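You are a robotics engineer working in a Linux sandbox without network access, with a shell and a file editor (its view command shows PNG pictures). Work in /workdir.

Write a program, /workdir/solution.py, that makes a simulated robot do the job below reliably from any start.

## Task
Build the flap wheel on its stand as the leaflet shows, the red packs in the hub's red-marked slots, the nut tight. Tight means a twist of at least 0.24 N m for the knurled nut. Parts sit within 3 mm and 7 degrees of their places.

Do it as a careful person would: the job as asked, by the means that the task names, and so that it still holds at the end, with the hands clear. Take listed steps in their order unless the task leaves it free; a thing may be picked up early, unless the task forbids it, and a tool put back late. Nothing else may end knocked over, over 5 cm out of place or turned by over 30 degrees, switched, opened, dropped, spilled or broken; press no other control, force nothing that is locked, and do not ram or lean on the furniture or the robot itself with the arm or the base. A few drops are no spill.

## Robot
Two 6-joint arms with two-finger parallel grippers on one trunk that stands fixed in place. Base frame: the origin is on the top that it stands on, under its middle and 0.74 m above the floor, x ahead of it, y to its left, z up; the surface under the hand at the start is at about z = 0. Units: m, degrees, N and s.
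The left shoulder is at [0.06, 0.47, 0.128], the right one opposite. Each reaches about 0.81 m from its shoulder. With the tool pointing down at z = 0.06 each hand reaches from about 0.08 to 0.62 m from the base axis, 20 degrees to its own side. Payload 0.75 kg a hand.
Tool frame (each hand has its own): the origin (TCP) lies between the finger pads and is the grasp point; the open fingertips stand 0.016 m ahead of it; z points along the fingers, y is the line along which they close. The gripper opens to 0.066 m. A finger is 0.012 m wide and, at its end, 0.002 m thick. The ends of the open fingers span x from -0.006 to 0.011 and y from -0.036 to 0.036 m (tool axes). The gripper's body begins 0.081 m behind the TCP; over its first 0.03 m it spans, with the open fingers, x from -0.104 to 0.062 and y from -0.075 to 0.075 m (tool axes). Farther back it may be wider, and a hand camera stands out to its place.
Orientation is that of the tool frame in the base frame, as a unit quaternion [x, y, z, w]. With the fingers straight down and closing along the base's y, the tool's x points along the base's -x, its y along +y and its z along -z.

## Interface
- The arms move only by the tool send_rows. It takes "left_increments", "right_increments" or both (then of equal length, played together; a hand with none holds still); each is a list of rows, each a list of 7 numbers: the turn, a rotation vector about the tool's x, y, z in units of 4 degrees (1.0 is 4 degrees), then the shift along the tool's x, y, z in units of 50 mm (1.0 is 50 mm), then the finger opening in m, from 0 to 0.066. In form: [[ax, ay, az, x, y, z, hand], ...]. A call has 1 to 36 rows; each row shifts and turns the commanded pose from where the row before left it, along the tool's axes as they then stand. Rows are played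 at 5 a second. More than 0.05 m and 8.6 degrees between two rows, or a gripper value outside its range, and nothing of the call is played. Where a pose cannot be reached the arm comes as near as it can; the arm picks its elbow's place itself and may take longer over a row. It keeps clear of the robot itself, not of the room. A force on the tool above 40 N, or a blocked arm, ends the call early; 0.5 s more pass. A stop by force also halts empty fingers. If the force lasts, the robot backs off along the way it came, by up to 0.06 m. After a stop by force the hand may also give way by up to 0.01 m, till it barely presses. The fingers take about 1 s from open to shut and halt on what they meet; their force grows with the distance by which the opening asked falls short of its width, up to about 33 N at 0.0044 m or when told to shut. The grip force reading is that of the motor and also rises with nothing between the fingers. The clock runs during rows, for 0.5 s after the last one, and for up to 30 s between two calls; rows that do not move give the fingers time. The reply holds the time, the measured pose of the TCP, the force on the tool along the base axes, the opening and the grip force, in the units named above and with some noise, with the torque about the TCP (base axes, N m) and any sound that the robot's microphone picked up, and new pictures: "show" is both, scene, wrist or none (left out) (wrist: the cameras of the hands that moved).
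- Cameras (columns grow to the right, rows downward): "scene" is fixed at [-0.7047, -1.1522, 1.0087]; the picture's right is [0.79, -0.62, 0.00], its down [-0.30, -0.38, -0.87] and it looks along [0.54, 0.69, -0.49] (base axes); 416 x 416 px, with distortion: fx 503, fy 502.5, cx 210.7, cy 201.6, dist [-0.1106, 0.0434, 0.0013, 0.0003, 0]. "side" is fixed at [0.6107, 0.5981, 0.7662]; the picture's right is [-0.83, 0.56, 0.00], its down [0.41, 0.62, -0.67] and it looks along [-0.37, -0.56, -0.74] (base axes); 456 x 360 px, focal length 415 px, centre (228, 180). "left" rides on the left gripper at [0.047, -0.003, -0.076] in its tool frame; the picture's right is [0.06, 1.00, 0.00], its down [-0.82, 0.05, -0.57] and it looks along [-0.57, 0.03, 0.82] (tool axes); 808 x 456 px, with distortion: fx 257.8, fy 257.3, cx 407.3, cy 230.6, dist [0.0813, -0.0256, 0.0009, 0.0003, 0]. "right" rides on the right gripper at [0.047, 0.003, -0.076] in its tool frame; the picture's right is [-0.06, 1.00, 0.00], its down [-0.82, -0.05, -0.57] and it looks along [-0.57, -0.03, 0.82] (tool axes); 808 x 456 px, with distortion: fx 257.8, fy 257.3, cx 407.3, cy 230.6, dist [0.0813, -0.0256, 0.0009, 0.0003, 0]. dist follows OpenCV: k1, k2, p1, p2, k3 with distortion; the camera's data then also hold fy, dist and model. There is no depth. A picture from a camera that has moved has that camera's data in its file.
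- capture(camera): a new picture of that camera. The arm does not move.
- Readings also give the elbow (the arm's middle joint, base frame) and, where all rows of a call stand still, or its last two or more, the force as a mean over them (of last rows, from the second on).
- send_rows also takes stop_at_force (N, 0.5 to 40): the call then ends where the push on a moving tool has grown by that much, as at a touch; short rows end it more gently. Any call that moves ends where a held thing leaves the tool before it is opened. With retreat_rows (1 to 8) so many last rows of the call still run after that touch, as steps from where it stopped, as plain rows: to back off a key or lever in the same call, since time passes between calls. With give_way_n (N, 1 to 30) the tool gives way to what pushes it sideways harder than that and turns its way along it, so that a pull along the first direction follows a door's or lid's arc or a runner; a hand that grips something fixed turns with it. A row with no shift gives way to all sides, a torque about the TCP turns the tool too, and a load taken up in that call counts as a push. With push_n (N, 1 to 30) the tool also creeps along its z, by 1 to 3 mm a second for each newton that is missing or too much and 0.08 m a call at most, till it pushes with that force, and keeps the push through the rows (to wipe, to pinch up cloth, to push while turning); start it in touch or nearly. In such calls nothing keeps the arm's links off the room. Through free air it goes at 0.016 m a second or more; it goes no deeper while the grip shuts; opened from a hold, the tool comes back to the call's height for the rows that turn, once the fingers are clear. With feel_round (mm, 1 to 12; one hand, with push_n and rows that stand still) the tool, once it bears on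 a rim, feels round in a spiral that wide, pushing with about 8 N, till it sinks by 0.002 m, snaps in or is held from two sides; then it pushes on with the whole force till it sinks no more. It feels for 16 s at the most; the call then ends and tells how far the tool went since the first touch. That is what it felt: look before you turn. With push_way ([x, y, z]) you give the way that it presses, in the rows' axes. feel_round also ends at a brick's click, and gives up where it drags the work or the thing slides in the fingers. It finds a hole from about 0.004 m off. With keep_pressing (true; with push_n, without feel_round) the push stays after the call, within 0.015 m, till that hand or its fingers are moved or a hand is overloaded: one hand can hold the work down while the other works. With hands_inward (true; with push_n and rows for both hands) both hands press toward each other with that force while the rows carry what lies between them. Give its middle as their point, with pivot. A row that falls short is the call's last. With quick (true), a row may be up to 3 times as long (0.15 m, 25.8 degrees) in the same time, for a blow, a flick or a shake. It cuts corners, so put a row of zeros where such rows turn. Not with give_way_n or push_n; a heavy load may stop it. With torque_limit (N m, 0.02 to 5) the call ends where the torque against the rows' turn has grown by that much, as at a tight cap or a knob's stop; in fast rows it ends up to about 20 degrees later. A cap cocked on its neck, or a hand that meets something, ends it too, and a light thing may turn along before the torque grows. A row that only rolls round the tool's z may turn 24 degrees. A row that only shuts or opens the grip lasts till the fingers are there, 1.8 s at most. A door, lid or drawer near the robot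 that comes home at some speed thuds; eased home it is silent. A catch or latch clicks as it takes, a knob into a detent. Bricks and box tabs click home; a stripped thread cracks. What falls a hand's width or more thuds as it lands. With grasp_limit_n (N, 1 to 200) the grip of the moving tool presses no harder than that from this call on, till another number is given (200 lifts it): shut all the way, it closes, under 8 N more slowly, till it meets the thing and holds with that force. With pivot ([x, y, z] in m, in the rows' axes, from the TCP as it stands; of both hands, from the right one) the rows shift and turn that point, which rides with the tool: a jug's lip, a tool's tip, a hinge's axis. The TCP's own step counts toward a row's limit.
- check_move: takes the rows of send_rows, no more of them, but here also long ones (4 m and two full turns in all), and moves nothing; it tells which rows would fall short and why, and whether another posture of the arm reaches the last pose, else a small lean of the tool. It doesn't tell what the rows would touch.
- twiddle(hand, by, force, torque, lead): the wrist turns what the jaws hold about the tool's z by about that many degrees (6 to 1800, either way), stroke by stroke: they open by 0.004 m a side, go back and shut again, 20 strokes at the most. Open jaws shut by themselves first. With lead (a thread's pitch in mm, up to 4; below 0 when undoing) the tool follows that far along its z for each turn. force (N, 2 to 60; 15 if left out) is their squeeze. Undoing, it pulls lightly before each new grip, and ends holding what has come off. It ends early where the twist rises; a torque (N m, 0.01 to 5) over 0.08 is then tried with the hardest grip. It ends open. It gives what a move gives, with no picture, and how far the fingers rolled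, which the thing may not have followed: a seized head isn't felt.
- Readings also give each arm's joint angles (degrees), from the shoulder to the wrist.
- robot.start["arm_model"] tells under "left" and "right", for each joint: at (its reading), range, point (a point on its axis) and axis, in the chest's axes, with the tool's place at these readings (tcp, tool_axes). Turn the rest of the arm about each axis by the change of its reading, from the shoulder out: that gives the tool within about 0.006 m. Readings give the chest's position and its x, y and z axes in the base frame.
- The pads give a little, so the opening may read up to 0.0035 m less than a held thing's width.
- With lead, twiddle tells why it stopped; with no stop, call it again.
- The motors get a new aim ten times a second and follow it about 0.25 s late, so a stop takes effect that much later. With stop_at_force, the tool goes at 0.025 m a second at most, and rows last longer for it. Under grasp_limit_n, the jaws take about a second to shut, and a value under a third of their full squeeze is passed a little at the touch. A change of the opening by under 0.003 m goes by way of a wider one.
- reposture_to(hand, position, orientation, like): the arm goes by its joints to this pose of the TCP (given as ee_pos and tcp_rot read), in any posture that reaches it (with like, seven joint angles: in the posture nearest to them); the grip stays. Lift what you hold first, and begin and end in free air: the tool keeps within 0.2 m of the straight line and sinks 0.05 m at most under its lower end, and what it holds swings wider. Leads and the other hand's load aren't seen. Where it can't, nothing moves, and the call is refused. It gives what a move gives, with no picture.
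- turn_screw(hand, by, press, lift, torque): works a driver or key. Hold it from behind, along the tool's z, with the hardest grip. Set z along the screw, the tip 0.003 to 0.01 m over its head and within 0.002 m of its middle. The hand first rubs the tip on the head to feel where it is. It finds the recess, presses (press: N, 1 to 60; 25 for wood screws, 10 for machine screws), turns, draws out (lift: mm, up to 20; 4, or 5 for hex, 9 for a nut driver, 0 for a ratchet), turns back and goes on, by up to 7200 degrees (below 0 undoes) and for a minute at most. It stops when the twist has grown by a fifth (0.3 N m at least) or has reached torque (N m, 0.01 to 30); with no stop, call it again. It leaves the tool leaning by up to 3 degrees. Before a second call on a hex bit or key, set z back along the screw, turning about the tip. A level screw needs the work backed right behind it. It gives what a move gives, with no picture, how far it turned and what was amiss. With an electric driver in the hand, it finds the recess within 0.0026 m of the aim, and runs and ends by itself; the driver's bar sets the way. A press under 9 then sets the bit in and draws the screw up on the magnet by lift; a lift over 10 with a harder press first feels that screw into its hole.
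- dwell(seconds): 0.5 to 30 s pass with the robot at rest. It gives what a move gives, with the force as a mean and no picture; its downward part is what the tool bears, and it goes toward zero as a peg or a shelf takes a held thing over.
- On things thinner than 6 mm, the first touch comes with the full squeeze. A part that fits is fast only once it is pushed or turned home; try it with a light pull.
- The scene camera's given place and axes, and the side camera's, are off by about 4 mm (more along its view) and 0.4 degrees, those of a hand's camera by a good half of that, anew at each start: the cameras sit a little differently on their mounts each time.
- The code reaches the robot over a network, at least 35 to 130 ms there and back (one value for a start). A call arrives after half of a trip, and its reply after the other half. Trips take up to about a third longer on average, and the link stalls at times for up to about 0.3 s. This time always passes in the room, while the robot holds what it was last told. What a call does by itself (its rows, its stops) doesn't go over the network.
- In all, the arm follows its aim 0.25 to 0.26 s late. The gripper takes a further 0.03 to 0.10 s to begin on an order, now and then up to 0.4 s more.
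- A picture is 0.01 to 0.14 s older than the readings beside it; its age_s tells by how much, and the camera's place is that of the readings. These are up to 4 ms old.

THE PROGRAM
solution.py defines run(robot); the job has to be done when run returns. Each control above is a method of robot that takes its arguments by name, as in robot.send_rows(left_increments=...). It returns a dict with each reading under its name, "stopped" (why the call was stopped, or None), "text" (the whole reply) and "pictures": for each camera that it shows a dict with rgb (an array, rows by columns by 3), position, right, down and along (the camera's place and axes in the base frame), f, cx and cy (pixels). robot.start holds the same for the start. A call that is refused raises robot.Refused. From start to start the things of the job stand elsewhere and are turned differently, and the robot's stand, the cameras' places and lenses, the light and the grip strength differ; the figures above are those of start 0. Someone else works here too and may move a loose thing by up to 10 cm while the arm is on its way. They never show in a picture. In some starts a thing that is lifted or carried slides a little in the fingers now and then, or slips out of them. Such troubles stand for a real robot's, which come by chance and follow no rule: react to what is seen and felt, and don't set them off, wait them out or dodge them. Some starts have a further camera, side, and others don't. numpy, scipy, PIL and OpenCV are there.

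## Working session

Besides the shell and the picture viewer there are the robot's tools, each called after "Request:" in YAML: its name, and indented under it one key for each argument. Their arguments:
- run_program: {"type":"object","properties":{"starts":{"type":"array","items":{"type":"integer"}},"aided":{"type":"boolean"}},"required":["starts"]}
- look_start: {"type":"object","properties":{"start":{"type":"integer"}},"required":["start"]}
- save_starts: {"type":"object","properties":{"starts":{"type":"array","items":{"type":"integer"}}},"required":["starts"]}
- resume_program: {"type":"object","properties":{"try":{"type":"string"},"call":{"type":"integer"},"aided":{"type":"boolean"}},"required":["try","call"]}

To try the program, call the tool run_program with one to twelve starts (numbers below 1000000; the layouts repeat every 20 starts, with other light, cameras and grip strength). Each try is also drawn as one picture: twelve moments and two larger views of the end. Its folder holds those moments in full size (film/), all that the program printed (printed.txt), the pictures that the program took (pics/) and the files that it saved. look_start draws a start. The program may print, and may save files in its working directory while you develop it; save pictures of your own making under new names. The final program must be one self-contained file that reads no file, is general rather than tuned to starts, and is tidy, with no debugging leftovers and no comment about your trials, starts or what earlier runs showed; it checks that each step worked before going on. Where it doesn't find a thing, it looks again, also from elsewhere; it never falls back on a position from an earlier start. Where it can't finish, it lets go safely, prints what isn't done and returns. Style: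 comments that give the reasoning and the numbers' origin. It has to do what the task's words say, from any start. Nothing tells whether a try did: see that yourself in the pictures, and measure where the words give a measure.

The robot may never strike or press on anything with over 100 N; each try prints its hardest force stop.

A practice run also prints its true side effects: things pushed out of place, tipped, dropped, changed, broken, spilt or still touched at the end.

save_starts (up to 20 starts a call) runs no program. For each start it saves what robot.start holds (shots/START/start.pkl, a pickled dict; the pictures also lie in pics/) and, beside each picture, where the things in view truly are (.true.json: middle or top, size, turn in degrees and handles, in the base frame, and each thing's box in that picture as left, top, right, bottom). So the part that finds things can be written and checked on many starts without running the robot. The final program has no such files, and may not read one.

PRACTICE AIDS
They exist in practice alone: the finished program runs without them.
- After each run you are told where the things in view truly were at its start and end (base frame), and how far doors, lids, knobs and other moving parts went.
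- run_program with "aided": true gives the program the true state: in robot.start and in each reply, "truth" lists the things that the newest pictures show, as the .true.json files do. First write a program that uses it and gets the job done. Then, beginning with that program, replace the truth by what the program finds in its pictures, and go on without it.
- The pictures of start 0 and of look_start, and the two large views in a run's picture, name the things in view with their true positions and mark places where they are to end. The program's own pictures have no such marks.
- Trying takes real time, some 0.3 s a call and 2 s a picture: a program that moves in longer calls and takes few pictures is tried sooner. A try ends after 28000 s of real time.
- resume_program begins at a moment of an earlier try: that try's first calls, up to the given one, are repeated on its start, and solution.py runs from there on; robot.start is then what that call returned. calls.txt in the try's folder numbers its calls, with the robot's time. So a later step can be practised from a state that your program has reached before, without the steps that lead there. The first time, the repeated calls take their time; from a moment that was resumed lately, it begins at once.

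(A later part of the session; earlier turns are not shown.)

View /workdir/v/a.png

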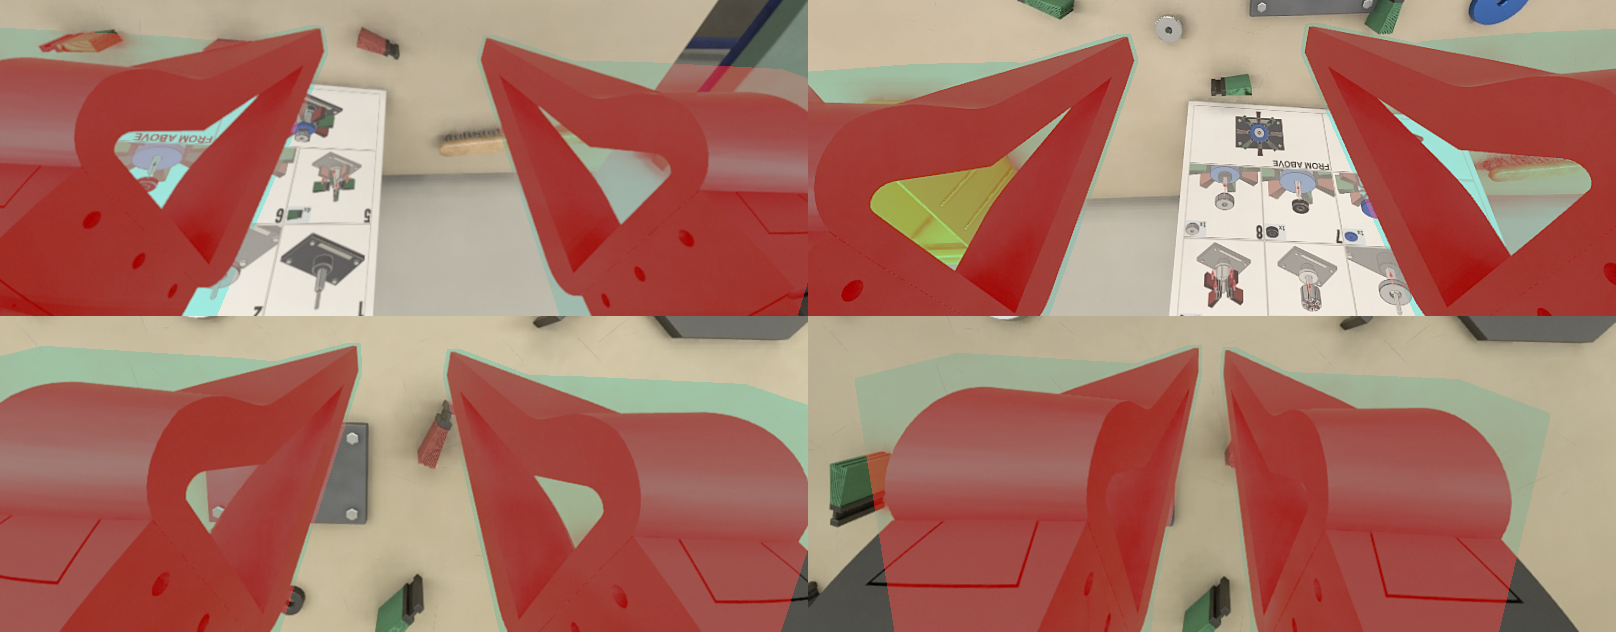

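```bash
cd /workdir; ls -la . src dev runs; wc -l src/*.py
```

```text
.:
total 52
drwxr-xr-x  9 agent agent  4096 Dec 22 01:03 .
drwxr-xr-x 22 root  root   4096 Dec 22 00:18 ..
drwxr-xr-x  2 agent agent  4096 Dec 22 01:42 dev
drwxr-xr-x  2 agent agent  4096 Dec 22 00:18 pics
drwxr-xr-x 10 agent agent  4096 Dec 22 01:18 runs
drwxr-xr-x 22 agent agent  4096 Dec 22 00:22 shots
-rw-r--r--  1 agent agent 10294 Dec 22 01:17 solution.py
drwxr-xr-x  2 agent agent  4096 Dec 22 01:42 src
drwxr-xr-x  3 agent agent  4096 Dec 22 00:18 start0
drwxr-xr-x  2 agent agent  4096 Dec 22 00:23 v

dev:
total 268
drwxr-xr-x 2 agent agent   4096 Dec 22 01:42 .
drwxr-xr-x 9 agent agent   4096 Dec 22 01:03 ..
-rw-r--r-- 1 agent agent 169219 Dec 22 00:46 an1.pkl
-rw-r--r-- 1 agent agent   1193 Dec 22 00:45 an1.py
-rw-r--r-- 1 agent agent   1616 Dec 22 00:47 an2.py
-rw-r--r-- 1 agent agent    473 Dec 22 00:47 an3.py
-rw-r--r-- 1 agent agent    949 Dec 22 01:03 an4.py
-rw-r--r-- 1 agent agent    544 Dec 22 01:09 an5.py
-rw-r--r-- 1 agent agent   2328 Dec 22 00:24 base.py
-rw-r--r-- 1 agent agent    760 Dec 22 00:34 bund.py
-rw-r--r-- 1 agent agent   3366 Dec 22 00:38 bund2.py
-rw-r--r-- 1 agent agent   7013 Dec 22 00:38 dims.pkl
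-rw-r--r-- 1 agent agent   7013 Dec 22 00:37 dims_a.pkl
-rw-r--r-- 1 agent agent   3186 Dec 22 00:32 fing.py
-rw-r--r-- 1 agent agent    676 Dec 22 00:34 fing2.py
-rw-r--r-- 1 agent agent   1251 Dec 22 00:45 kin0.py
-rw-r--r-- 1 agent agent   1356 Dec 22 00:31 lib.py
-rw-r--r-- 1 agent agent    789 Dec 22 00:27 mont.py
-rw-r--r-- 1 agent agent    572 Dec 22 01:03 plot.py
-rw-r--r-- 1 agent agent   1105 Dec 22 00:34 reg.py
-rw-r--r-- 1 agent agent   6673 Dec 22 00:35 reg0.pkl
-rw-r--r-- 1 agent agent   3931 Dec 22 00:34 shapes0.py
-rw-r--r-- 1 agent agent    536 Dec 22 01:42 t1.py

runs:
total 40
drwxr-xr-x 10 agent agent 4096 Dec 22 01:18 .
drwxr-xr-x  9 agent agent 4096 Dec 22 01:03 ..
drwxr-xr-x  4 agent agent 4096 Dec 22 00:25 002_start0
drwxr-xr-x  4 agent agent 4096 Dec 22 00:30 003_start0
drwxr-xr-x  4 agent agent 4096 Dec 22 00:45 004_start0
drwxr-xr-x  4 agent agent 4096 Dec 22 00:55 005_start0
drwxr-xr-x  4 agent agent 4096 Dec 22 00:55 005_start3
drwxr-xr-x  4 agent agent 4096 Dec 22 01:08 006_start0
drwxr-xr-x  4 agent agent 4096 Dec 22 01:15 007_start0
drwxr-xr-x  4 agent agent 4096 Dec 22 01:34 008_start3

src:
total 44
drwxr-xr-x 2 agent agent 4096 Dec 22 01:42 .
drwxr-xr-x 9 agent agent 4096 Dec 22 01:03 ..
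-rw-r--r-- 1 agent agent 1436 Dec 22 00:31 a_geom.py
-rw-r--r-- 1 agent agent 3759 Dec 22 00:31 b_shape.py
-rw-r--r-- 1 agent agent 5943 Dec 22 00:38 c_view.py
-rw-r--r-- 1 agent agent 3709 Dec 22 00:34 d_fit.py
-rw-r--r-- 1 agent agent 7931 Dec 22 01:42 e_arm.py
-rw-r--r-- 1 agent agent 5148 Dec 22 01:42 f_parts.py
   73 src/a_geom.py
   81 src/b_shape.py
  122 src/c_view.py
   72 src/d_fit.py
  161 src/e_arm.py
  102 src/f_parts.py
  611 total
```

```bash
cd /workdir; cat src/a_geom.py src/b_shape.py src/c_view.py src/d_fit.py
```

```text
import numpy as np
import cv2
from scipy.spatial.transform import Rotation

MM = 1e-3
DEG = np.pi / 180
HANDS = ("left", "right")
UP = np.array([0.0, 0.0, 1.0])


# ---------------------------------------------------------------- poses (4 x 4 matrices)

def pose(rot=None, pos=(0, 0, 0)):
    T = np.eye(4)
    if rot is not None:
        T[:3, :3] = rot
    T[:3, 3] = pos
    return T


def inv(T):
    return pose(T[:3, :3].T, -T[:3, :3].T @ T[:3, 3])


def turn(vec):
    return cv2.Rodrigues(np.array(vec, float))[0]


def turn_vec(R):
    return Rotation.from_matrix(R[:3, :3]).as_rotvec()


def shift(x, y, z):
    return pose(None, (x, y, z))


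def spin(angle):
    return pose(turn((0, 0, angle)))


def nudge(v):
    """A small motion from six numbers: rotation vector, then shift."""
    return pose(turn(v[:3]), v[3:6])


def gap(A, B):
    """The six numbers that take A to B, in A's own axes."""
    D = inv(A) @ B
    return np.r_[turn_vec(D), D[:3, 3]]


def apply(T, P):
    return np.asarray(P, float) @ T[:3, :3].T + T[:3, 3]


def unit(v):
    v = np.asarray(v, float)
    return v / np.maximum(np.linalg.norm(v, axis=-1, keepdims=True), 1e-12)


def wrap(angle, period=2 * np.pi):
    return (angle + period / 2) % period - period / 2


def heading(T):
    return np.arctan2(T[1, 0], T[0, 0])


def lean(T):
    """Angle between a frame's z axis and the vertical."""
    return np.arccos(np.clip(T[2, 2], -1, 1))


# ---------------------------------------------------------------- edge models

ANY, DARK, LIGHT, RED, BLUE, GREEN = range(6)
# What lies on an edge's inner side, as a direction in RGB in which the colour must step.
CUES = np.array([[0, 0, 0], [-1, -1, -1], [1, 1, 1], [1.4, -1.1, -0.3], [-1.1, -0.3, 1.4], [-1.3, 1.3, 0]]) / 1.8


class Shape:
    """Points along a thing's edges, and the convex solids with which it hides what lies behind."""

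    def __init__(self, spacing):
        self.spacing = spacing
        self.rows = []
        self.solids = []

    def edge(self, a, b, face, other, inward, cue=ANY, smooth=False, tag=0):
        """An edge shows if one of its two faces does; a smooth one only as an outline."""
        a, b = np.asarray(a, float), np.asarray(b, float)
        n = max(1, int(np.linalg.norm(b - a) / self.spacing + 0.37))
        for t in (np.arange(n) + 0.5) / n:
            self.rows.append(np.r_[a + t * (b - a), unit(b - a), face, other, inward, cue, smooth, tag])

    def outline(self, points, z, cue=ANY, closed=True, face=UP, tag=0):
        """A figure on a level face; it runs anticlockwise round the side that the cue describes."""
        points = np.asarray(points, float)
        for a, b in list(zip(points, np.roll(points, -1, 0)))[:None if closed else -1]:
            inward = np.cross(UP, np.r_[unit(b - a), 0])
            self.edge(np.r_[a, z], np.r_[b, z], face, face, inward, cue, tag=tag)

    def solid(self, points, z0, z1):
        points = np.asarray(points, float)
        along = unit(np.roll(points, -1, 0) - points)
        out = np.c_[along[:, 1], -along[:, 0], np.zeros(len(points))]
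        self.solids.append((np.vstack([out, UP, -UP]), np.r_[(out[:, :2] * points).sum(1), z1, -z0]))
        return out

    def prism(self, points, z0, z1, cue=ANY, smooth=False, rims=(True, True), sides=True, skip=(), tag=0):
        """An upright convex prism; the cue holds where an edge is part of its outline."""
        points = np.asarray(points, float)
        out = self.solid(points, z0, z1)
        for i, (a, b) in enumerate(zip(points, np.roll(points, -1, 0))):
            for drawn, z, cap in zip(rims, (z0, z1), (-UP, UP)):
                if drawn and i not in skip:
                    self.edge(np.r_[a, z], np.r_[b, z], cap, out[i], -cap - out[i], cue, tag=tag)
            if sides:
                self.edge(np.r_[a, z0], np.r_[a, z1], out[i - 1], out[i], -out[i - 1] - out[i], cue, smooth, tag)

    def done(self):
        rows = np.array(self.rows)
        self.P, self.along, self.face, self.other, self.inward = (rows[:, i:i + 3] for i in range(0, 15, 3))
        self.cue, self.smooth, self.tag = rows[:, 15].astype(int), rows[:, 16] > 0, rows[:, 17].astype(int)
        return self

    def hides(self, P, eye, margin):
        """Which of the points P are hidden from the eye by the solids, grown by the margin."""
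        hidden = np.zeros(len(P), bool)
        for A, b in self.solids:
            height = P @ A.T - (b + margin)
            rate = (eye - P) @ A.T
            rate[np.abs(rate) < 1e-12] = 1e-12
            t = -height / rate
            enter = np.where(rate < 0, t, 0).max(1)
            leave = np.where(rate > 0, t, 1).min(1)
            hidden |= np.maximum(enter, 0) < np.minimum(leave, 1)
        return hidden


def ring(radius, n=48, centre=(0, 0), phase=0.0):
    """A regular polygon whose sides' middles lie on the circle."""
    a = phase + (np.arange(n) + 0.5) * 2 * np.pi / n
    return np.c_[np.cos(a), np.sin(a)] * radius / np.cos(np.pi / n) + centre


def box(x0, x1, y0, y1):
    return np.array([[x0, y0], [x1, y0], [x1, y1], [x0, y1]], float)


def turned(points, angle):
    return np.asarray(points) @ turn((0, 0, angle))[:2, :2].T


# ---------------------------------------------------------------- pictures

class View:
    """One picture of a hand's camera."""

    def __init__(self, picture):
        self.rgb = np.ascontiguousarray(picture["rgb"])
        self.soft = cv2.GaussianBlur(self.rgb.astype(np.float32), (0, 0), 0.6)
        self.f = np.array([picture["f"], picture.get("fy", picture["f"])])
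        self.c = np.array([picture["cx"], picture["cy"]])
        self.dist = np.array(picture.get("dist", np.zeros(5)), float)
        self.size = np.array(self.rgb.shape[1::-1])
        self.blocked = np.zeros(self.rgb.shape[:2], bool)

    def project(self, P):
        z = np.maximum(P[..., 2], 1e-3)
        x, y = P[..., 0] / z, P[..., 1] / z
        k1, k2, p1, p2, k3 = self.dist
        r2 = np.minimum(x * x + y * y, 3.2)  # the lens polynomial folds back beyond the picture's corners
        k = 1 + r2 * (k1 + r2 * (k2 + r2 * k3))
        u = x * k + 2 * p1 * x * y + p2 * (r2 + 2 * x * x)
        v = y * k + p1 * (r2 + 2 * y * y) + 2 * p2 * x * y
        return np.stack([u, v], -1) * self.f + self.c

    def rays(self, uv):
        uv = np.asarray(uv, float)
        ray = np.concatenate([(uv - self.c) / self.f, np.ones(uv.shape[:-1] + (1,))], -1)
        for _ in range(8):
            ray[..., :2] += 0.9 * (uv - self.project(ray)) / self.f
        return ray

    def free(self, uv, border=3):
        """Which pixels lie in the picture and are not covered by the fingers."""
        inside = ((uv > border) & (uv < self.size - 1 - border)).all(-1)
        px = np.clip(np.rint(uv), 0, self.size - 1).astype(int)
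        return inside & ~self.blocked[px[..., 1], px[..., 0]]

    def colours(self, uv, image=None):
        uv = np.asarray(uv, np.float32)
        grid = uv.reshape(len(uv), -1, 2)
        got = cv2.remap(self.soft if image is None else image, grid[..., 0], grid[..., 1], cv2.INTER_CUBIC,
                        borderMode=cv2.BORDER_REPLICATE)
        return got.reshape(uv.shape[:-1] + got.shape[2:])


class Edges:
    """The edge points of a shape that a view can see, with the shape at T in the camera's frame."""

    def __init__(self, view, shape, T, others=(), tags=None):
        eye = inv(T)[:3, 3]
        sight = unit(eye - shape.P)
        a, b = (shape.face * sight).sum(1), (shape.other * sight).sum(1)
        rim = a * b < 0
        keep = np.where(shape.smooth, rim, np.maximum(a, b) > 0.02)
        keep &= np.abs((shape.along * sight).sum(1)) < 0.995
        if tags is not None:
            keep &= np.isin(shape.tag, tags)
        Pc = apply(T, shape.P)
        keep &= (Pc[:, 2] > 0.02) & view.free(view.project(Pc))
        index = np.flatnonzero(keep)
        index = index[~shape.hides(shape.P[index], eye, -0.15 * MM)]
        for other, To in others:
            back = inv(To)
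            index = index[~other.hides(apply(back, Pc[index]), back[:3, 3], 0.4 * MM)]
        self.view, self.index = view, index
        self.P, self.along, self.inward = shape.P[index], shape.along[index], shape.inward[index]
        self.tag = shape.tag[index]
        flat = (shape.face[index] * shape.other[index]).sum(1) > 0.999
        self.cue = np.where(rim[index] | flat, shape.cue[index], ANY)

    def __len__(self):
        return len(self.index)

    def layout(self, T):
        """Pixel places, and the unit normals that point to the edges' inner side."""
        def at(P):
            return self.view.project(apply(T, P))
        uv = at(self.P)
        along = unit(at(self.P + 1e-4 * self.along) - uv)
        normal = np.c_[-along[:, 1], along[:, 0]]
        side = ((at(self.P + 1e-4 * self.inward) - uv) * normal).sum(1)
        return uv, normal * np.where(side < 0, -1, 1)[:, None]

    def profile(self, T, reach):
        """Edge strength along each normal, every half pixel."""
        uv, normal = self.layout(T)
        along = np.c_[normal[:, 1], -normal[:, 0]]
        steps = np.arange(-2 * reach - 2, 2 * reach + 3) / 2
        grid = uv[:, None, None] + steps[None, :, None, None] * normal[:, None, None] \
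            + np.array([-1.0, 0, 1.0])[None, None, :, None] * along[:, None, None]
        colour = self.view.colours(grid).mean(2)
        slope = colour[:, 2:] - colour[:, :-2]
        signed = np.einsum("nsc,nc->ns", slope, CUES[self.cue])
        size = np.where(self.cue[:, None] == ANY, np.linalg.norm(slope, axis=2), np.maximum(signed, 0))
        # Steps count relative to the brightness, so that black on black shows as well as grey on white.
        return uv, normal, steps[1:-1], size, 25 + colour[:, 1:-1].mean(2)

    def match(self, T, reach):
        """Looks along each normal for the likeliest edge; keeps it as a line in the picture."""
        if not len(self):
            self.normal, self.offset, self.weight = np.zeros((0, 2)), np.zeros(0), np.zeros(0)
            return self
        uv, self.normal, steps, size, level = self.profile(T, reach)
        peak = (size[:, 1:-1] >= size[:, :-2]) & (size[:, 1:-1] > size[:, 2:])
        contrast = (size / level)[:, 1:-1]
        worth = np.where(peak, contrast / (contrast + 0.12) * np.exp(-0.5 * (steps[1:-1] / (0.75 * reach)) ** 2), 0)
        rows, best = np.arange(len(uv)), worth.argmax(1)
        lo, mid, hi = (size[rows, best + k] for k in range(3))
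        found = steps[best + 1] + np.clip(0.25 * (lo - hi) / np.minimum(lo - 2 * mid + hi, -1e-9), -0.25, 0.25)
        strength = np.where(worth[rows, best] > 0, contrast[rows, best], 0)
        self.weight = strength ** 2 / (strength ** 2 + 0.07 ** 2)
        self.offset = (uv * self.normal).sum(1) + found
        return self

    def misses(self, T):
        return (self.view.project(apply(T, self.P)) * self.normal).sum(1) - self.offset

    def support(self, T, tolerance=0.7):
        """For each point, how well an edge of the picture bears it out (0 to 1)."""
        return self.weight * np.exp(-0.5 * (self.misses(T) / tolerance) ** 2)


# ---------------------------------------------------------------- fitting shapes to pictures

def slopes(view, blur):
    """Colour gradients relative to the brightness, kept per view and blur."""
    kept = view.__dict__.setdefault("kept", {})
    if blur not in kept:
        soft = cv2.GaussianBlur(view.soft, (0, 0), blur)
        scale = (blur / 8 / (25 + soft.mean(2)))[..., None]
        kept[blur] = np.stack([cv2.Sobel(soft, -1, 1, 0) * scale, cv2.Sobel(soft, -1, 0, 1) * scale], 2)
    return kept[blur]


def scan(edges, T, shifts, blur=1.5):
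    """How well the picture bears out the edges, for each of many shifts in the camera's frame."""
    if len(edges) < 8:
        return np.zeros(len(shifts))
    view = edges.view
    some = np.unique(np.linspace(0, len(edges) - 1, 140).astype(int))
    normal, cue = edges.layout(T)[1][some].astype(np.float32), edges.cue[some]
    uv = view.project((apply(T, edges.P[some])[None] + np.asarray(shifts)[:, None]).astype(np.float32))
    px = np.clip(np.rint(uv), 0, view.size - 1).astype(int)
    slope = slopes(view, blur)[px[..., 1], px[..., 0]]
    across = slope[:, :, 0] * normal[:, :1] + slope[:, :, 1] * normal[:, 1:]
    lengthwise = slope[:, :, 0] * normal[:, 1:] - slope[:, :, 1] * normal[:, :1]
    size = np.where(cue == ANY, np.linalg.norm(across, axis=2), (across * CUES[cue]).sum(2))
    size = np.maximum(size - np.linalg.norm(lengthwise, axis=2), 0)
    return np.where(view.free(uv), size / (size + 0.08), 0.15).mean(1)


def lattice(*axes):
    """All points of a grid; each axis is given as (half width, step)."""
    lines = [np.arange(-int(half / step + 1e-6), int(half / step + 1e-6) + 1) * step for half, step in axes]
    return np.stack(np.meshgrid(*lines, indexing="ij"), -1).reshape(-1, len(lines))


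class Fit:
    """Least squares of edge points and a prior over some unknowns x.

    scene(x) lists (view, shape, pose in the camera's frame); shapes of one view hide each other.
    """

    def __init__(self, scene, sigma, reaches=(5, 3, 2, 1.5), x=None, hidden=None, tags=None):
        sigma = np.asarray(sigma, float)
        x = np.zeros(len(sigma)) if x is None else np.array(x, float)
        self.cov = np.diag(sigma ** 2)
        for reach in reaches:
            items = scene(x)
            blockers = items + (hidden(x) if hidden else [])
            self.edges = [Edges(view, shape, T, [(s, To) for v, s, To in blockers if v is view and To is not T],
                                (tags or {}).get(shape)).match(T, reach) for view, shape, T in items]
            weight = np.concatenate([e.weight for e in self.edges])
            if not len(weight):
                break
            miss = self.misses(scene(x))
            J = np.array([(self.misses(scene(x + d)) - miss) * 100 for d in np.diag(sigma / 100)]).T
            step = np.zeros(len(x))
            for scale in np.array([0.8, 0.5, 0.35, 0.25, 0.25]) * reach:
                # Neighbouring points err together, so each counts as if it were 0.8 px off.
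                w = weight / (1 + ((miss + J @ step) / scale) ** 2) ** 2 / 0.8 ** 2
                normal = J.T @ (J * w[:, None]) + np.eye(len(x))
                step = -np.linalg.solve(normal, J.T @ (w * miss) + x / sigma)
            x = x + step * sigma
            self.cov = np.linalg.inv(normal) * np.outer(sigma, sigma)
        self.x, self.items = x, scene(x)
        self.poses = [T for _, _, T in self.items]
        self.support = [e.support(T) for e, T in zip(self.edges, self.poses)]
        self.quality = [s.sum() / (len(s) + 4) for s in self.support]

    def misses(self, items):
        return np.concatenate([e.misses(T) for e, (_, _, T) in zip(self.edges, items)])
```

```bash
cd /workdir; cat src/e_arm.py src/f_parts.py; cat dev/lib.py
```

```text
# ---------------------------------------------------------------- the arms

DOWN = pose(np.diag([-1.0, 1.0, -1.0]))
OPEN = 0.066
# Half width of each joint's friction band: a joint only moves once its aim is this far ahead of it.
SLACK = np.array([0.19, 0.62, 0.42, 0.10, 0.24, 0.17]) * DEG
SCATTER = 0.06 * DEG  # a joint that is made to move lands about this far off its aim
ROW_SHIFT, ROW_TURN = 0.05, 4 * DEG  # units of send_rows


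def hand_down(position, yaw=0.0, pitch=0.0):
    """A tool pose. At yaw 0 the camera is on the robot's side; pitch swings it over the fingertips."""
    return shift(*position) @ spin(yaw) @ pose(turn((0, pitch, 0))) @ DOWN


def angle_about(axis, a, b):
    return np.arctan2((np.cross(a, b) * axis).sum(-1), (a * b).sum(-1))


class Chain:
    """An arm's kinematics: waist, two parallel pitch joints and a wrist whose three axes meet."""

    def __init__(self, start, hand):
        model = start["arm_model"][hand]
        self.used = np.linalg.norm(model["axis"], axis=1) > 0.5
        self.q0 = np.array(model["at"])[self.used] * DEG
        self.limits = np.array(model["range"])[self.used] * DEG
        self.axes = unit(np.array(model["axis"])[self.used])
        self.points = np.array(model["point"])[self.used] + start["chest position"]
        self.T0 = pose(Rotation.from_matrix(np.transpose(model["tool_axes"])).as_matrix(),
                       np.add(model["tcp"], start["chest position"]))
        self.shoulder, elbow, wrist = self.points[[1, 2, 4]]
        self.upper, self.fore = np.linalg.norm(elbow - self.shoulder), np.linalg.norm(wrist - elbow)
        self.wrist = apply(inv(self.T0), wrist)
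        self.angles0, axes, _ = self.geometry(self.T0)
        self.signs = np.sign((np.array(axes) * self.axes).sum(1))

    def geometry(self, T):
        """The elbow-up posture for tool poses T: six angles, their axes, and the reach left over."""
        arm = T[..., :3, :3] @ self.wrist + T[..., :3, 3] - self.shoulder
        length = np.linalg.norm(arm, axis=-1)
        out = unit(arm * (1, 1, 0))
        across = np.cross(UP, out)
        a, b = self.upper, self.fore
        dip = np.arctan2(-arm[..., 2], (arm * out).sum(-1)) \
            - np.arccos(np.clip((a * a + length ** 2 - b * b) / (2 * a * length), -1, 1))
        bend = np.arccos(np.clip((length ** 2 - a * a - b * b) / (2 * a * b), -1, 1))
        fore = out * np.cos(dip + bend)[..., None] - UP * np.sin(dip + bend)[..., None]
        tool = T[..., :3, 2]
        hinge = unit(np.cross(fore, tool))
        angles = [np.arctan2(out[..., 1], out[..., 0]), dip, bend, angle_about(fore, across, hinge),
                  angle_about(hinge, fore, tool), angle_about(tool, hinge, T[..., :3, 1])]
        return np.stack(angles, -1), [UP, across, across, fore, hinge, tool], a + b - length

    def joints(self, T):
        return wrap(self.q0 + self.signs * (self.geometry(T)[0] - self.angles0))

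    def forward(self, q, jacobian=False):
        T, lines = np.eye(4), []
        for axis, point, angle in zip(self.axes, self.points, q - self.q0):
            lines.append((T[:3, :3] @ axis, apply(T, point)))
            R = turn(axis * angle)
            T = T @ pose(R, point - R @ point)
        T = T @ self.T0
        if not jacobian:
            return T
        axes, points = np.array(lines).transpose(1, 0, 2)
        return T, np.c_[axes, np.cross(axes, T[:3, 3] - points)].T


def error(T, goal):
    """Turn and shift from T to the goal, in the base's axes."""
    return np.r_[turn_vec(goal[:3, :3] @ T[:3, :3].T), goal[:3, 3] - T[:3, 3]]


class Arm:
    """One arm, worked in true poses: the joints' readings plus their offsets."""

    def __init__(self, robot, hand):
        self.robot, self.hand = robot, hand
        self.chain = Chain(robot.start, hand)
        self.offsets = np.zeros(6)
        self.lead = np.zeros(6)  # how far each joint's aim is ahead of it
        self.grip = OPEN
        self.read(robot.start)
        picture = robot.start["pictures"][hand]
        axes = Rotation.from_matrix(np.c_[picture["right"], picture["down"], picture["along"]]).as_matrix()
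        self.mount = inv(self.T) @ pose(axes, picture["position"])

    def read(self, reply):
        """Joint angles come in steps of 0.1 degree; the tool's place, in steps of 0.1 mm, refines them."""
        self.reply = reply
        self.width = reply[self.hand + "_gripper_width"]
        q = np.array(reply[self.hand + "_joint angles"])[self.chain.used] * DEG
        T, J = self.chain.forward(q, True)
        told = pose(Rotation.from_quat(reply[self.hand + "_tcp_rot"]).as_matrix(), reply[self.hand + "_ee_pos"])
        w = 1 / np.array([0.035 * DEG] * 3 + [0.04 * MM] * 3)
        A = np.vstack([J * w[:, None], np.eye(6) / (0.035 * DEG)])
        self.q = q + np.linalg.lstsq(A, np.r_[error(T, told) * w, np.zeros(6)], rcond=None)[0]

    @property
    def T(self):
        return self.chain.forward(self.q + self.offsets)

    def joints(self, T):
        return wrap(self.chain.joints(T) - self.offsets)

    def reaches(self, T, spare=0.012):
        """Whether poses can be taken with some reach and some of each joint's range to spare."""
        q, (low, high) = self.joints(T), self.chain.limits.T
        inside = ((q > low + 4 * DEG) & (q < high - 4 * DEG)).all(-1)
        return inside & (self.chain.geometry(T)[2] > spare) & (q[..., 4] > 15 * DEG)

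    def rows(self, aims):
        poses = [self.chain.forward(q) for q in [self.q + self.lead] + list(aims)]
        steps = [gap(a, b) / ([ROW_TURN] * 3 + [ROW_SHIFT] * 3) for a, b in zip(poses, poses[1:])]
        return [np.round(np.r_[step, self.grip], 7).tolist() for step in steps]

    def send(self, aims, look=False, **options):
        """Plays joint aims, one a row. True if all were played."""
        before = self.q
        reply = self.robot.send_rows(**{self.hand + "_increments": self.rows(aims)}, **options,
                                     **({"show": "wrist"} if look else {}))
        self.read(reply)
        done = not reply["stopped"] and "out of reach" not in reply["text"]
        # The aim cannot be read back; but in free air no joint stays farther from it than its band.
        self.lead = np.clip(aims[-1] - self.q, -SLACK, SLACK) if done else np.zeros(6)
        return done

    def follow(self, path, relax=True, **options):
        """Takes the joints through a list of angles, each aim leading by the joint's friction band."""
        aims, last, lead = [], self.q, self.lead
        for q in path:
            lead = np.where(np.abs(q - last) > 0.02 * DEG, np.sign(q - last) * SLACK, lead)
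            aims.append(q + lead)
            last = q
        while len(aims) > 34:
            if not self.send(aims[:34], **{k: v for k, v in options.items() if k != "look"}):
                return False
            aims = aims[34:]
        return self.send(aims + aims[-1:], **options)

    def settle(self, goal, within=(0.5 * DEG, 0.3 * MM, 1.0 * MM), tries=10):
        """Homes in on a pose. Every joint that moves adds its scatter, so as few as possible do."""
        w = 1 / np.repeat(within, (3, 2, 1))
        for n in range(tries + 1):
            T, J = self.chain.forward(self.q + self.offsets, True)
            miss, J = error(T, goal) * w, J * w[:, None]
            if max(np.abs(miss).max(), np.hypot(*miss[3:5])) < 1 or n == tries:
                return n
            best = (np.inf, None)
            for code in range(1, 64):
                chosen = (code >> np.arange(6)) & 1 > 0
                step = np.zeros(6)
                step[chosen] = np.linalg.lstsq(J[:, chosen], miss, rcond=None)[0]
                cost = ((J @ step - miss) ** 2).sum() + ((J[:, chosen] * SCATTER) ** 2).sum()
                best = min(best, (cost, step), key=lambda pair: pair[0])
            step = best[1]
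            self.send([self.q + step * 0.9 + np.sign(step) * SLACK * 0.8])


# ---------------------------------------------------------------- the parts
# Sizes are those of the parts' visible edges, measured in close pictures from several sides.
# Each frame has its origin in the middle of the underside.

STUD_TOP = 105 * MM
PLATE_TOP = 10 * MM
HUB_HEIGHT, PACK_HEIGHT = 36 * MM, 35 * MM
PACK_RADIUS = 43.65 * MM  # a pack's middle from the spindle, with its root centred in the T-slot
SEAT = dict(flange=30 * MM, hub=38 * MM, red=38 * MM, green=38 * MM, cover=74 * MM, spacer=82 * MM, nut=90 * MM)
HEIGHT = dict(flange=8 * MM, hub=HUB_HEIGHT, red=PACK_HEIGHT, green=PACK_HEIGHT, cover=8 * MM, spacer=8 * MM,
              nut=17 * MM)
WIDTH = dict(flange=58 * MM, hub=55 * MM, red=12 * MM, green=12 * MM, cover=58 * MM, spacer=26 * MM, nut=34 * MM)
PACKS = ("red", "green")
STEPS = ["flange", "hub"] + ["red"] * 4 + ["green"] * 4 + ["cover", "spacer", "nut"]  # the leaflet's order


def stand_shape():
    s = Shape(3 * MM)
    s.prism(box(-49.8, 49.8, -74.75, 74.75) * MM, 0, 9.4 * MM, DARK)
    s.outline(box(-44.9, -32.6, -45.4, 45.4) * MM, 9.4 * MM, LIGHT, tag=1)  # the label
    for x, y in box(-37.0, 37.0, -62.15, 62.15):
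        s.prism(ring(4.97, 6, (x, y)) * MM, 9.4 * MM, 13.2 * MM, LIGHT, rims=(False, True), sides=False)
    s.prism(ring(19.65) * MM, 9.4 * MM, 29 * MM, smooth=True)
    s.prism(box(-6.5, 6.5, -6.5, 6.5) * MM, 29 * MM, 69.6 * MM)
    s.spacing = 2 * MM
    s.prism(ring(3.87, 24) * MM, 69.6 * MM, 102.5 * MM, smooth=True, rims=(False, False))
    s.prism(ring(3.0, 12) * MM, 102.5 * MM, 104.6 * MM, sides=False, rims=(False, True))
    return s.done()


def hub_shape():
    s = Shape(1.6 * MM)
    s.prism(ring(27.65, 64) * MM, 0, HUB_HEIGHT, smooth=True, skip=range(7, 64, 8))
    s.outline(box(-6.95, 6.95, -6.95, 6.95) * MM, HUB_HEIGHT)
    slot = np.array([(27.5, 2.2), (22.47, 2.2), (22.47, 4.55), (14.57, 4.55)]) * MM
    for k in range(8):
        s.outline(turned(np.vstack([slot, slot[::-1] * (1, -1)]), k * np.pi / 4), HUB_HEIGHT, closed=False)
    for k in range(4):
        s.outline(turned(box(8.55, 13.75, -3.95, 3.95) * MM, k * np.pi / 2), HUB_HEIGHT, RED, tag=1)
    return s.done()


def pack_shape(colour):
    """Along x: the root, its neck, the clamp, and the flaps, whose ragged ends are left out."""
    s = Shape(1.5 * MM)
    s.prism(box(-28.15, -22.1, -3.7, 3.7) * MM, 0, PACK_HEIGHT, DARK)
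    s.prism(box(-22.1, -13.9, -1.45, 1.45) * MM, 0, PACK_HEIGHT, DARK, skip=(1, 3), sides=False)
    s.prism(box(-13.9, -7.6, -4.85, 4.85) * MM, 0, PACK_HEIGHT, DARK)
    s.spacing = 2.5 * MM
    s.prism(np.array([(-7.6, -4.6), (27.9, -7.45), (27.9, 7.45), (-7.6, 4.6)]) * MM, 0, PACK_HEIGHT, colour,
            skip=(1, 3), tag=1)
    return s.done()


def disc_shape(radius, hole, height, cue=ANY):
    s = Shape(2 * MM)
    s.prism(ring(radius * MM), 0, height, cue, smooth=True)
    s.outline(ring(hole * MM, 24), height, tag=1)
    return s.done()


def finger_shape(opening):
    """The straight edges of both fingers, in the tool's frame: tip, inner back edge, outer front edge."""
    s = Shape(1.7 * MM)
    for side in (-1, 1):
        for a, b, inward in (((6.5, 0, 16), (0.3, 0, 16), (0, 1, -1)),
                             ((-2.4, 0.26, 13.3), (-17.5, 4.41, -28.2), (1, 1, 0)),
                             ((8.7, 3.5, 13.6), (15.8, 18.0, -21.2), (-1, -1, 0))):
            a, b = ((np.array(p) * MM + (0, opening / 2, 0)) * (1, side, 1) for p in (a, b))
            s.edge(a, b, -UP, -UP, np.array(inward) * (1, side, 1), DARK)
    return s.done()


# Corners of the convex pieces that make up a finger's outline, in mm from the middle of its pad.
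FINGER_PIECES = [[(8.3, 0, 16), (8.3, 2.6, 16), (-1.5, 0, 16), (-30, 7.8, -62), (20, 26, -42), (20, 5, -42)],
                 [(x, y, z) for x, z in ((17, -24), (23, -31), (30, -44), (32, -54), (0, -70), (-25, -70))
                  for y in (4.5, 27)]]

SHAPES = dict(stand=stand_shape(), hub=hub_shape(), red=pack_shape(RED), green=pack_shape(GREEN),
              flange=disc_shape(28.6, 10.9, 8 * MM), cover=disc_shape(28.65, 5.7, 8 * MM, BLUE),
              spacer=disc_shape(12.7, 4.4, 8 * MM, DARK), nut=disc_shape(15.9, 4.4, 17 * MM))


def finger_mask(view, mount, opening):
    mask = np.zeros(view.blocked.shape, np.uint8)
    for side in (-1, 1):
        for piece in FINGER_PIECES:
            P = apply(inv(mount), (np.array(piece) * MM + (0, opening / 2, 0)) * (1, side, 1))
            cv2.fillConvexPoly(mask, cv2.convexHull(np.rint(view.project(P)).astype(np.int32)), 1)
    return cv2.dilate(mask, np.ones((7, 7), np.uint8)) > 0


def find_mount(view, told, opening):
    """The camera's true place on the hand, from the fingers in its picture. The told one is some mm off."""
    shape, T = finger_shape(opening), inv(told)
    shifts = lattice((9 * MM, 1.5 * MM), (9 * MM, 1.5 * MM), (18 * MM, 2 * MM))
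    best = shifts[scan(Edges(view, shape, T), T, shifts, 2.5).argmax()]
    fit = Fit(lambda x: [(view, shape, inv(nudge(x)) @ T)], [0.2 * DEG] * 3 + [2 * MM, 2 * MM, 4 * MM],
              (8, 5, 3, 2, 1.5), np.r_[0, 0, 0, -best])
    return inv(fit.poses[0]), fit.quality[0]


import glob,pickle,json,sys,os
for _f in sorted(glob.glob('/workdir/src/*.py')): exec(compile(open(_f).read(),_f,'exec'))
np.set_printoptions(precision=4, suppress=True, linewidth=170)
def campose(p):
    R=np.c_[p['right'],p['down'],p['along']]; U,_,Vt=np.linalg.svd(R); return pose(U@Vt,p['position'])
def toolpose(r,h): return pose(Rotation.from_quat(r[h+'_tcp_rot']).as_matrix(),r[h+'_ee_pos'])
def draw(view,items,box=None,sc=3,gain=1.0):
    x0,y0,x1,y1=box or (0,0,*view.size)
    im=view.rgb[y0:y1,x0:x1,::-1]
    if gain!=1: im=(255*(im/255.)**(1/gain)).astype(np.uint8)
    im=cv2.resize(im,None,fx=sc,fy=sc,interpolation=cv2.INTER_CUBIC)
    for e,T in items:
        if not len(e): continue
        uv=view.project(apply(T,e.P)); s=e.support(T) if hasattr(e,'weight') else np.ones(len(uv))
        for p,k in zip(uv,s):
            q=((p-(x0,y0)+.5)*sc-.5)*16
            cv2.circle(im,tuple(int(v) for v in q),int(16*(1 if sc>1.5 else .6)),(0,255,0) if k>.4 else (255,0,255),-1,cv2.LINE_AA,4)
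    return im
def tile(ims,cols,out='/workdir/v/a.png'):
    H=max(i.shape[0] for i in ims);W=max(i.shape[1] for i in ims)
    ims=[cv2.copyMakeBorder(i,0,H-i.shape[0],0,W-i.shape[1],0) for i in ims]
    while len(ims)%cols: ims.append(np.zeros_like(ims[0]))
    cv2.imwrite(out,np.vstack([np.hstack(ims[i:i+cols]) for i in range(0,len(ims),cols)]))
```

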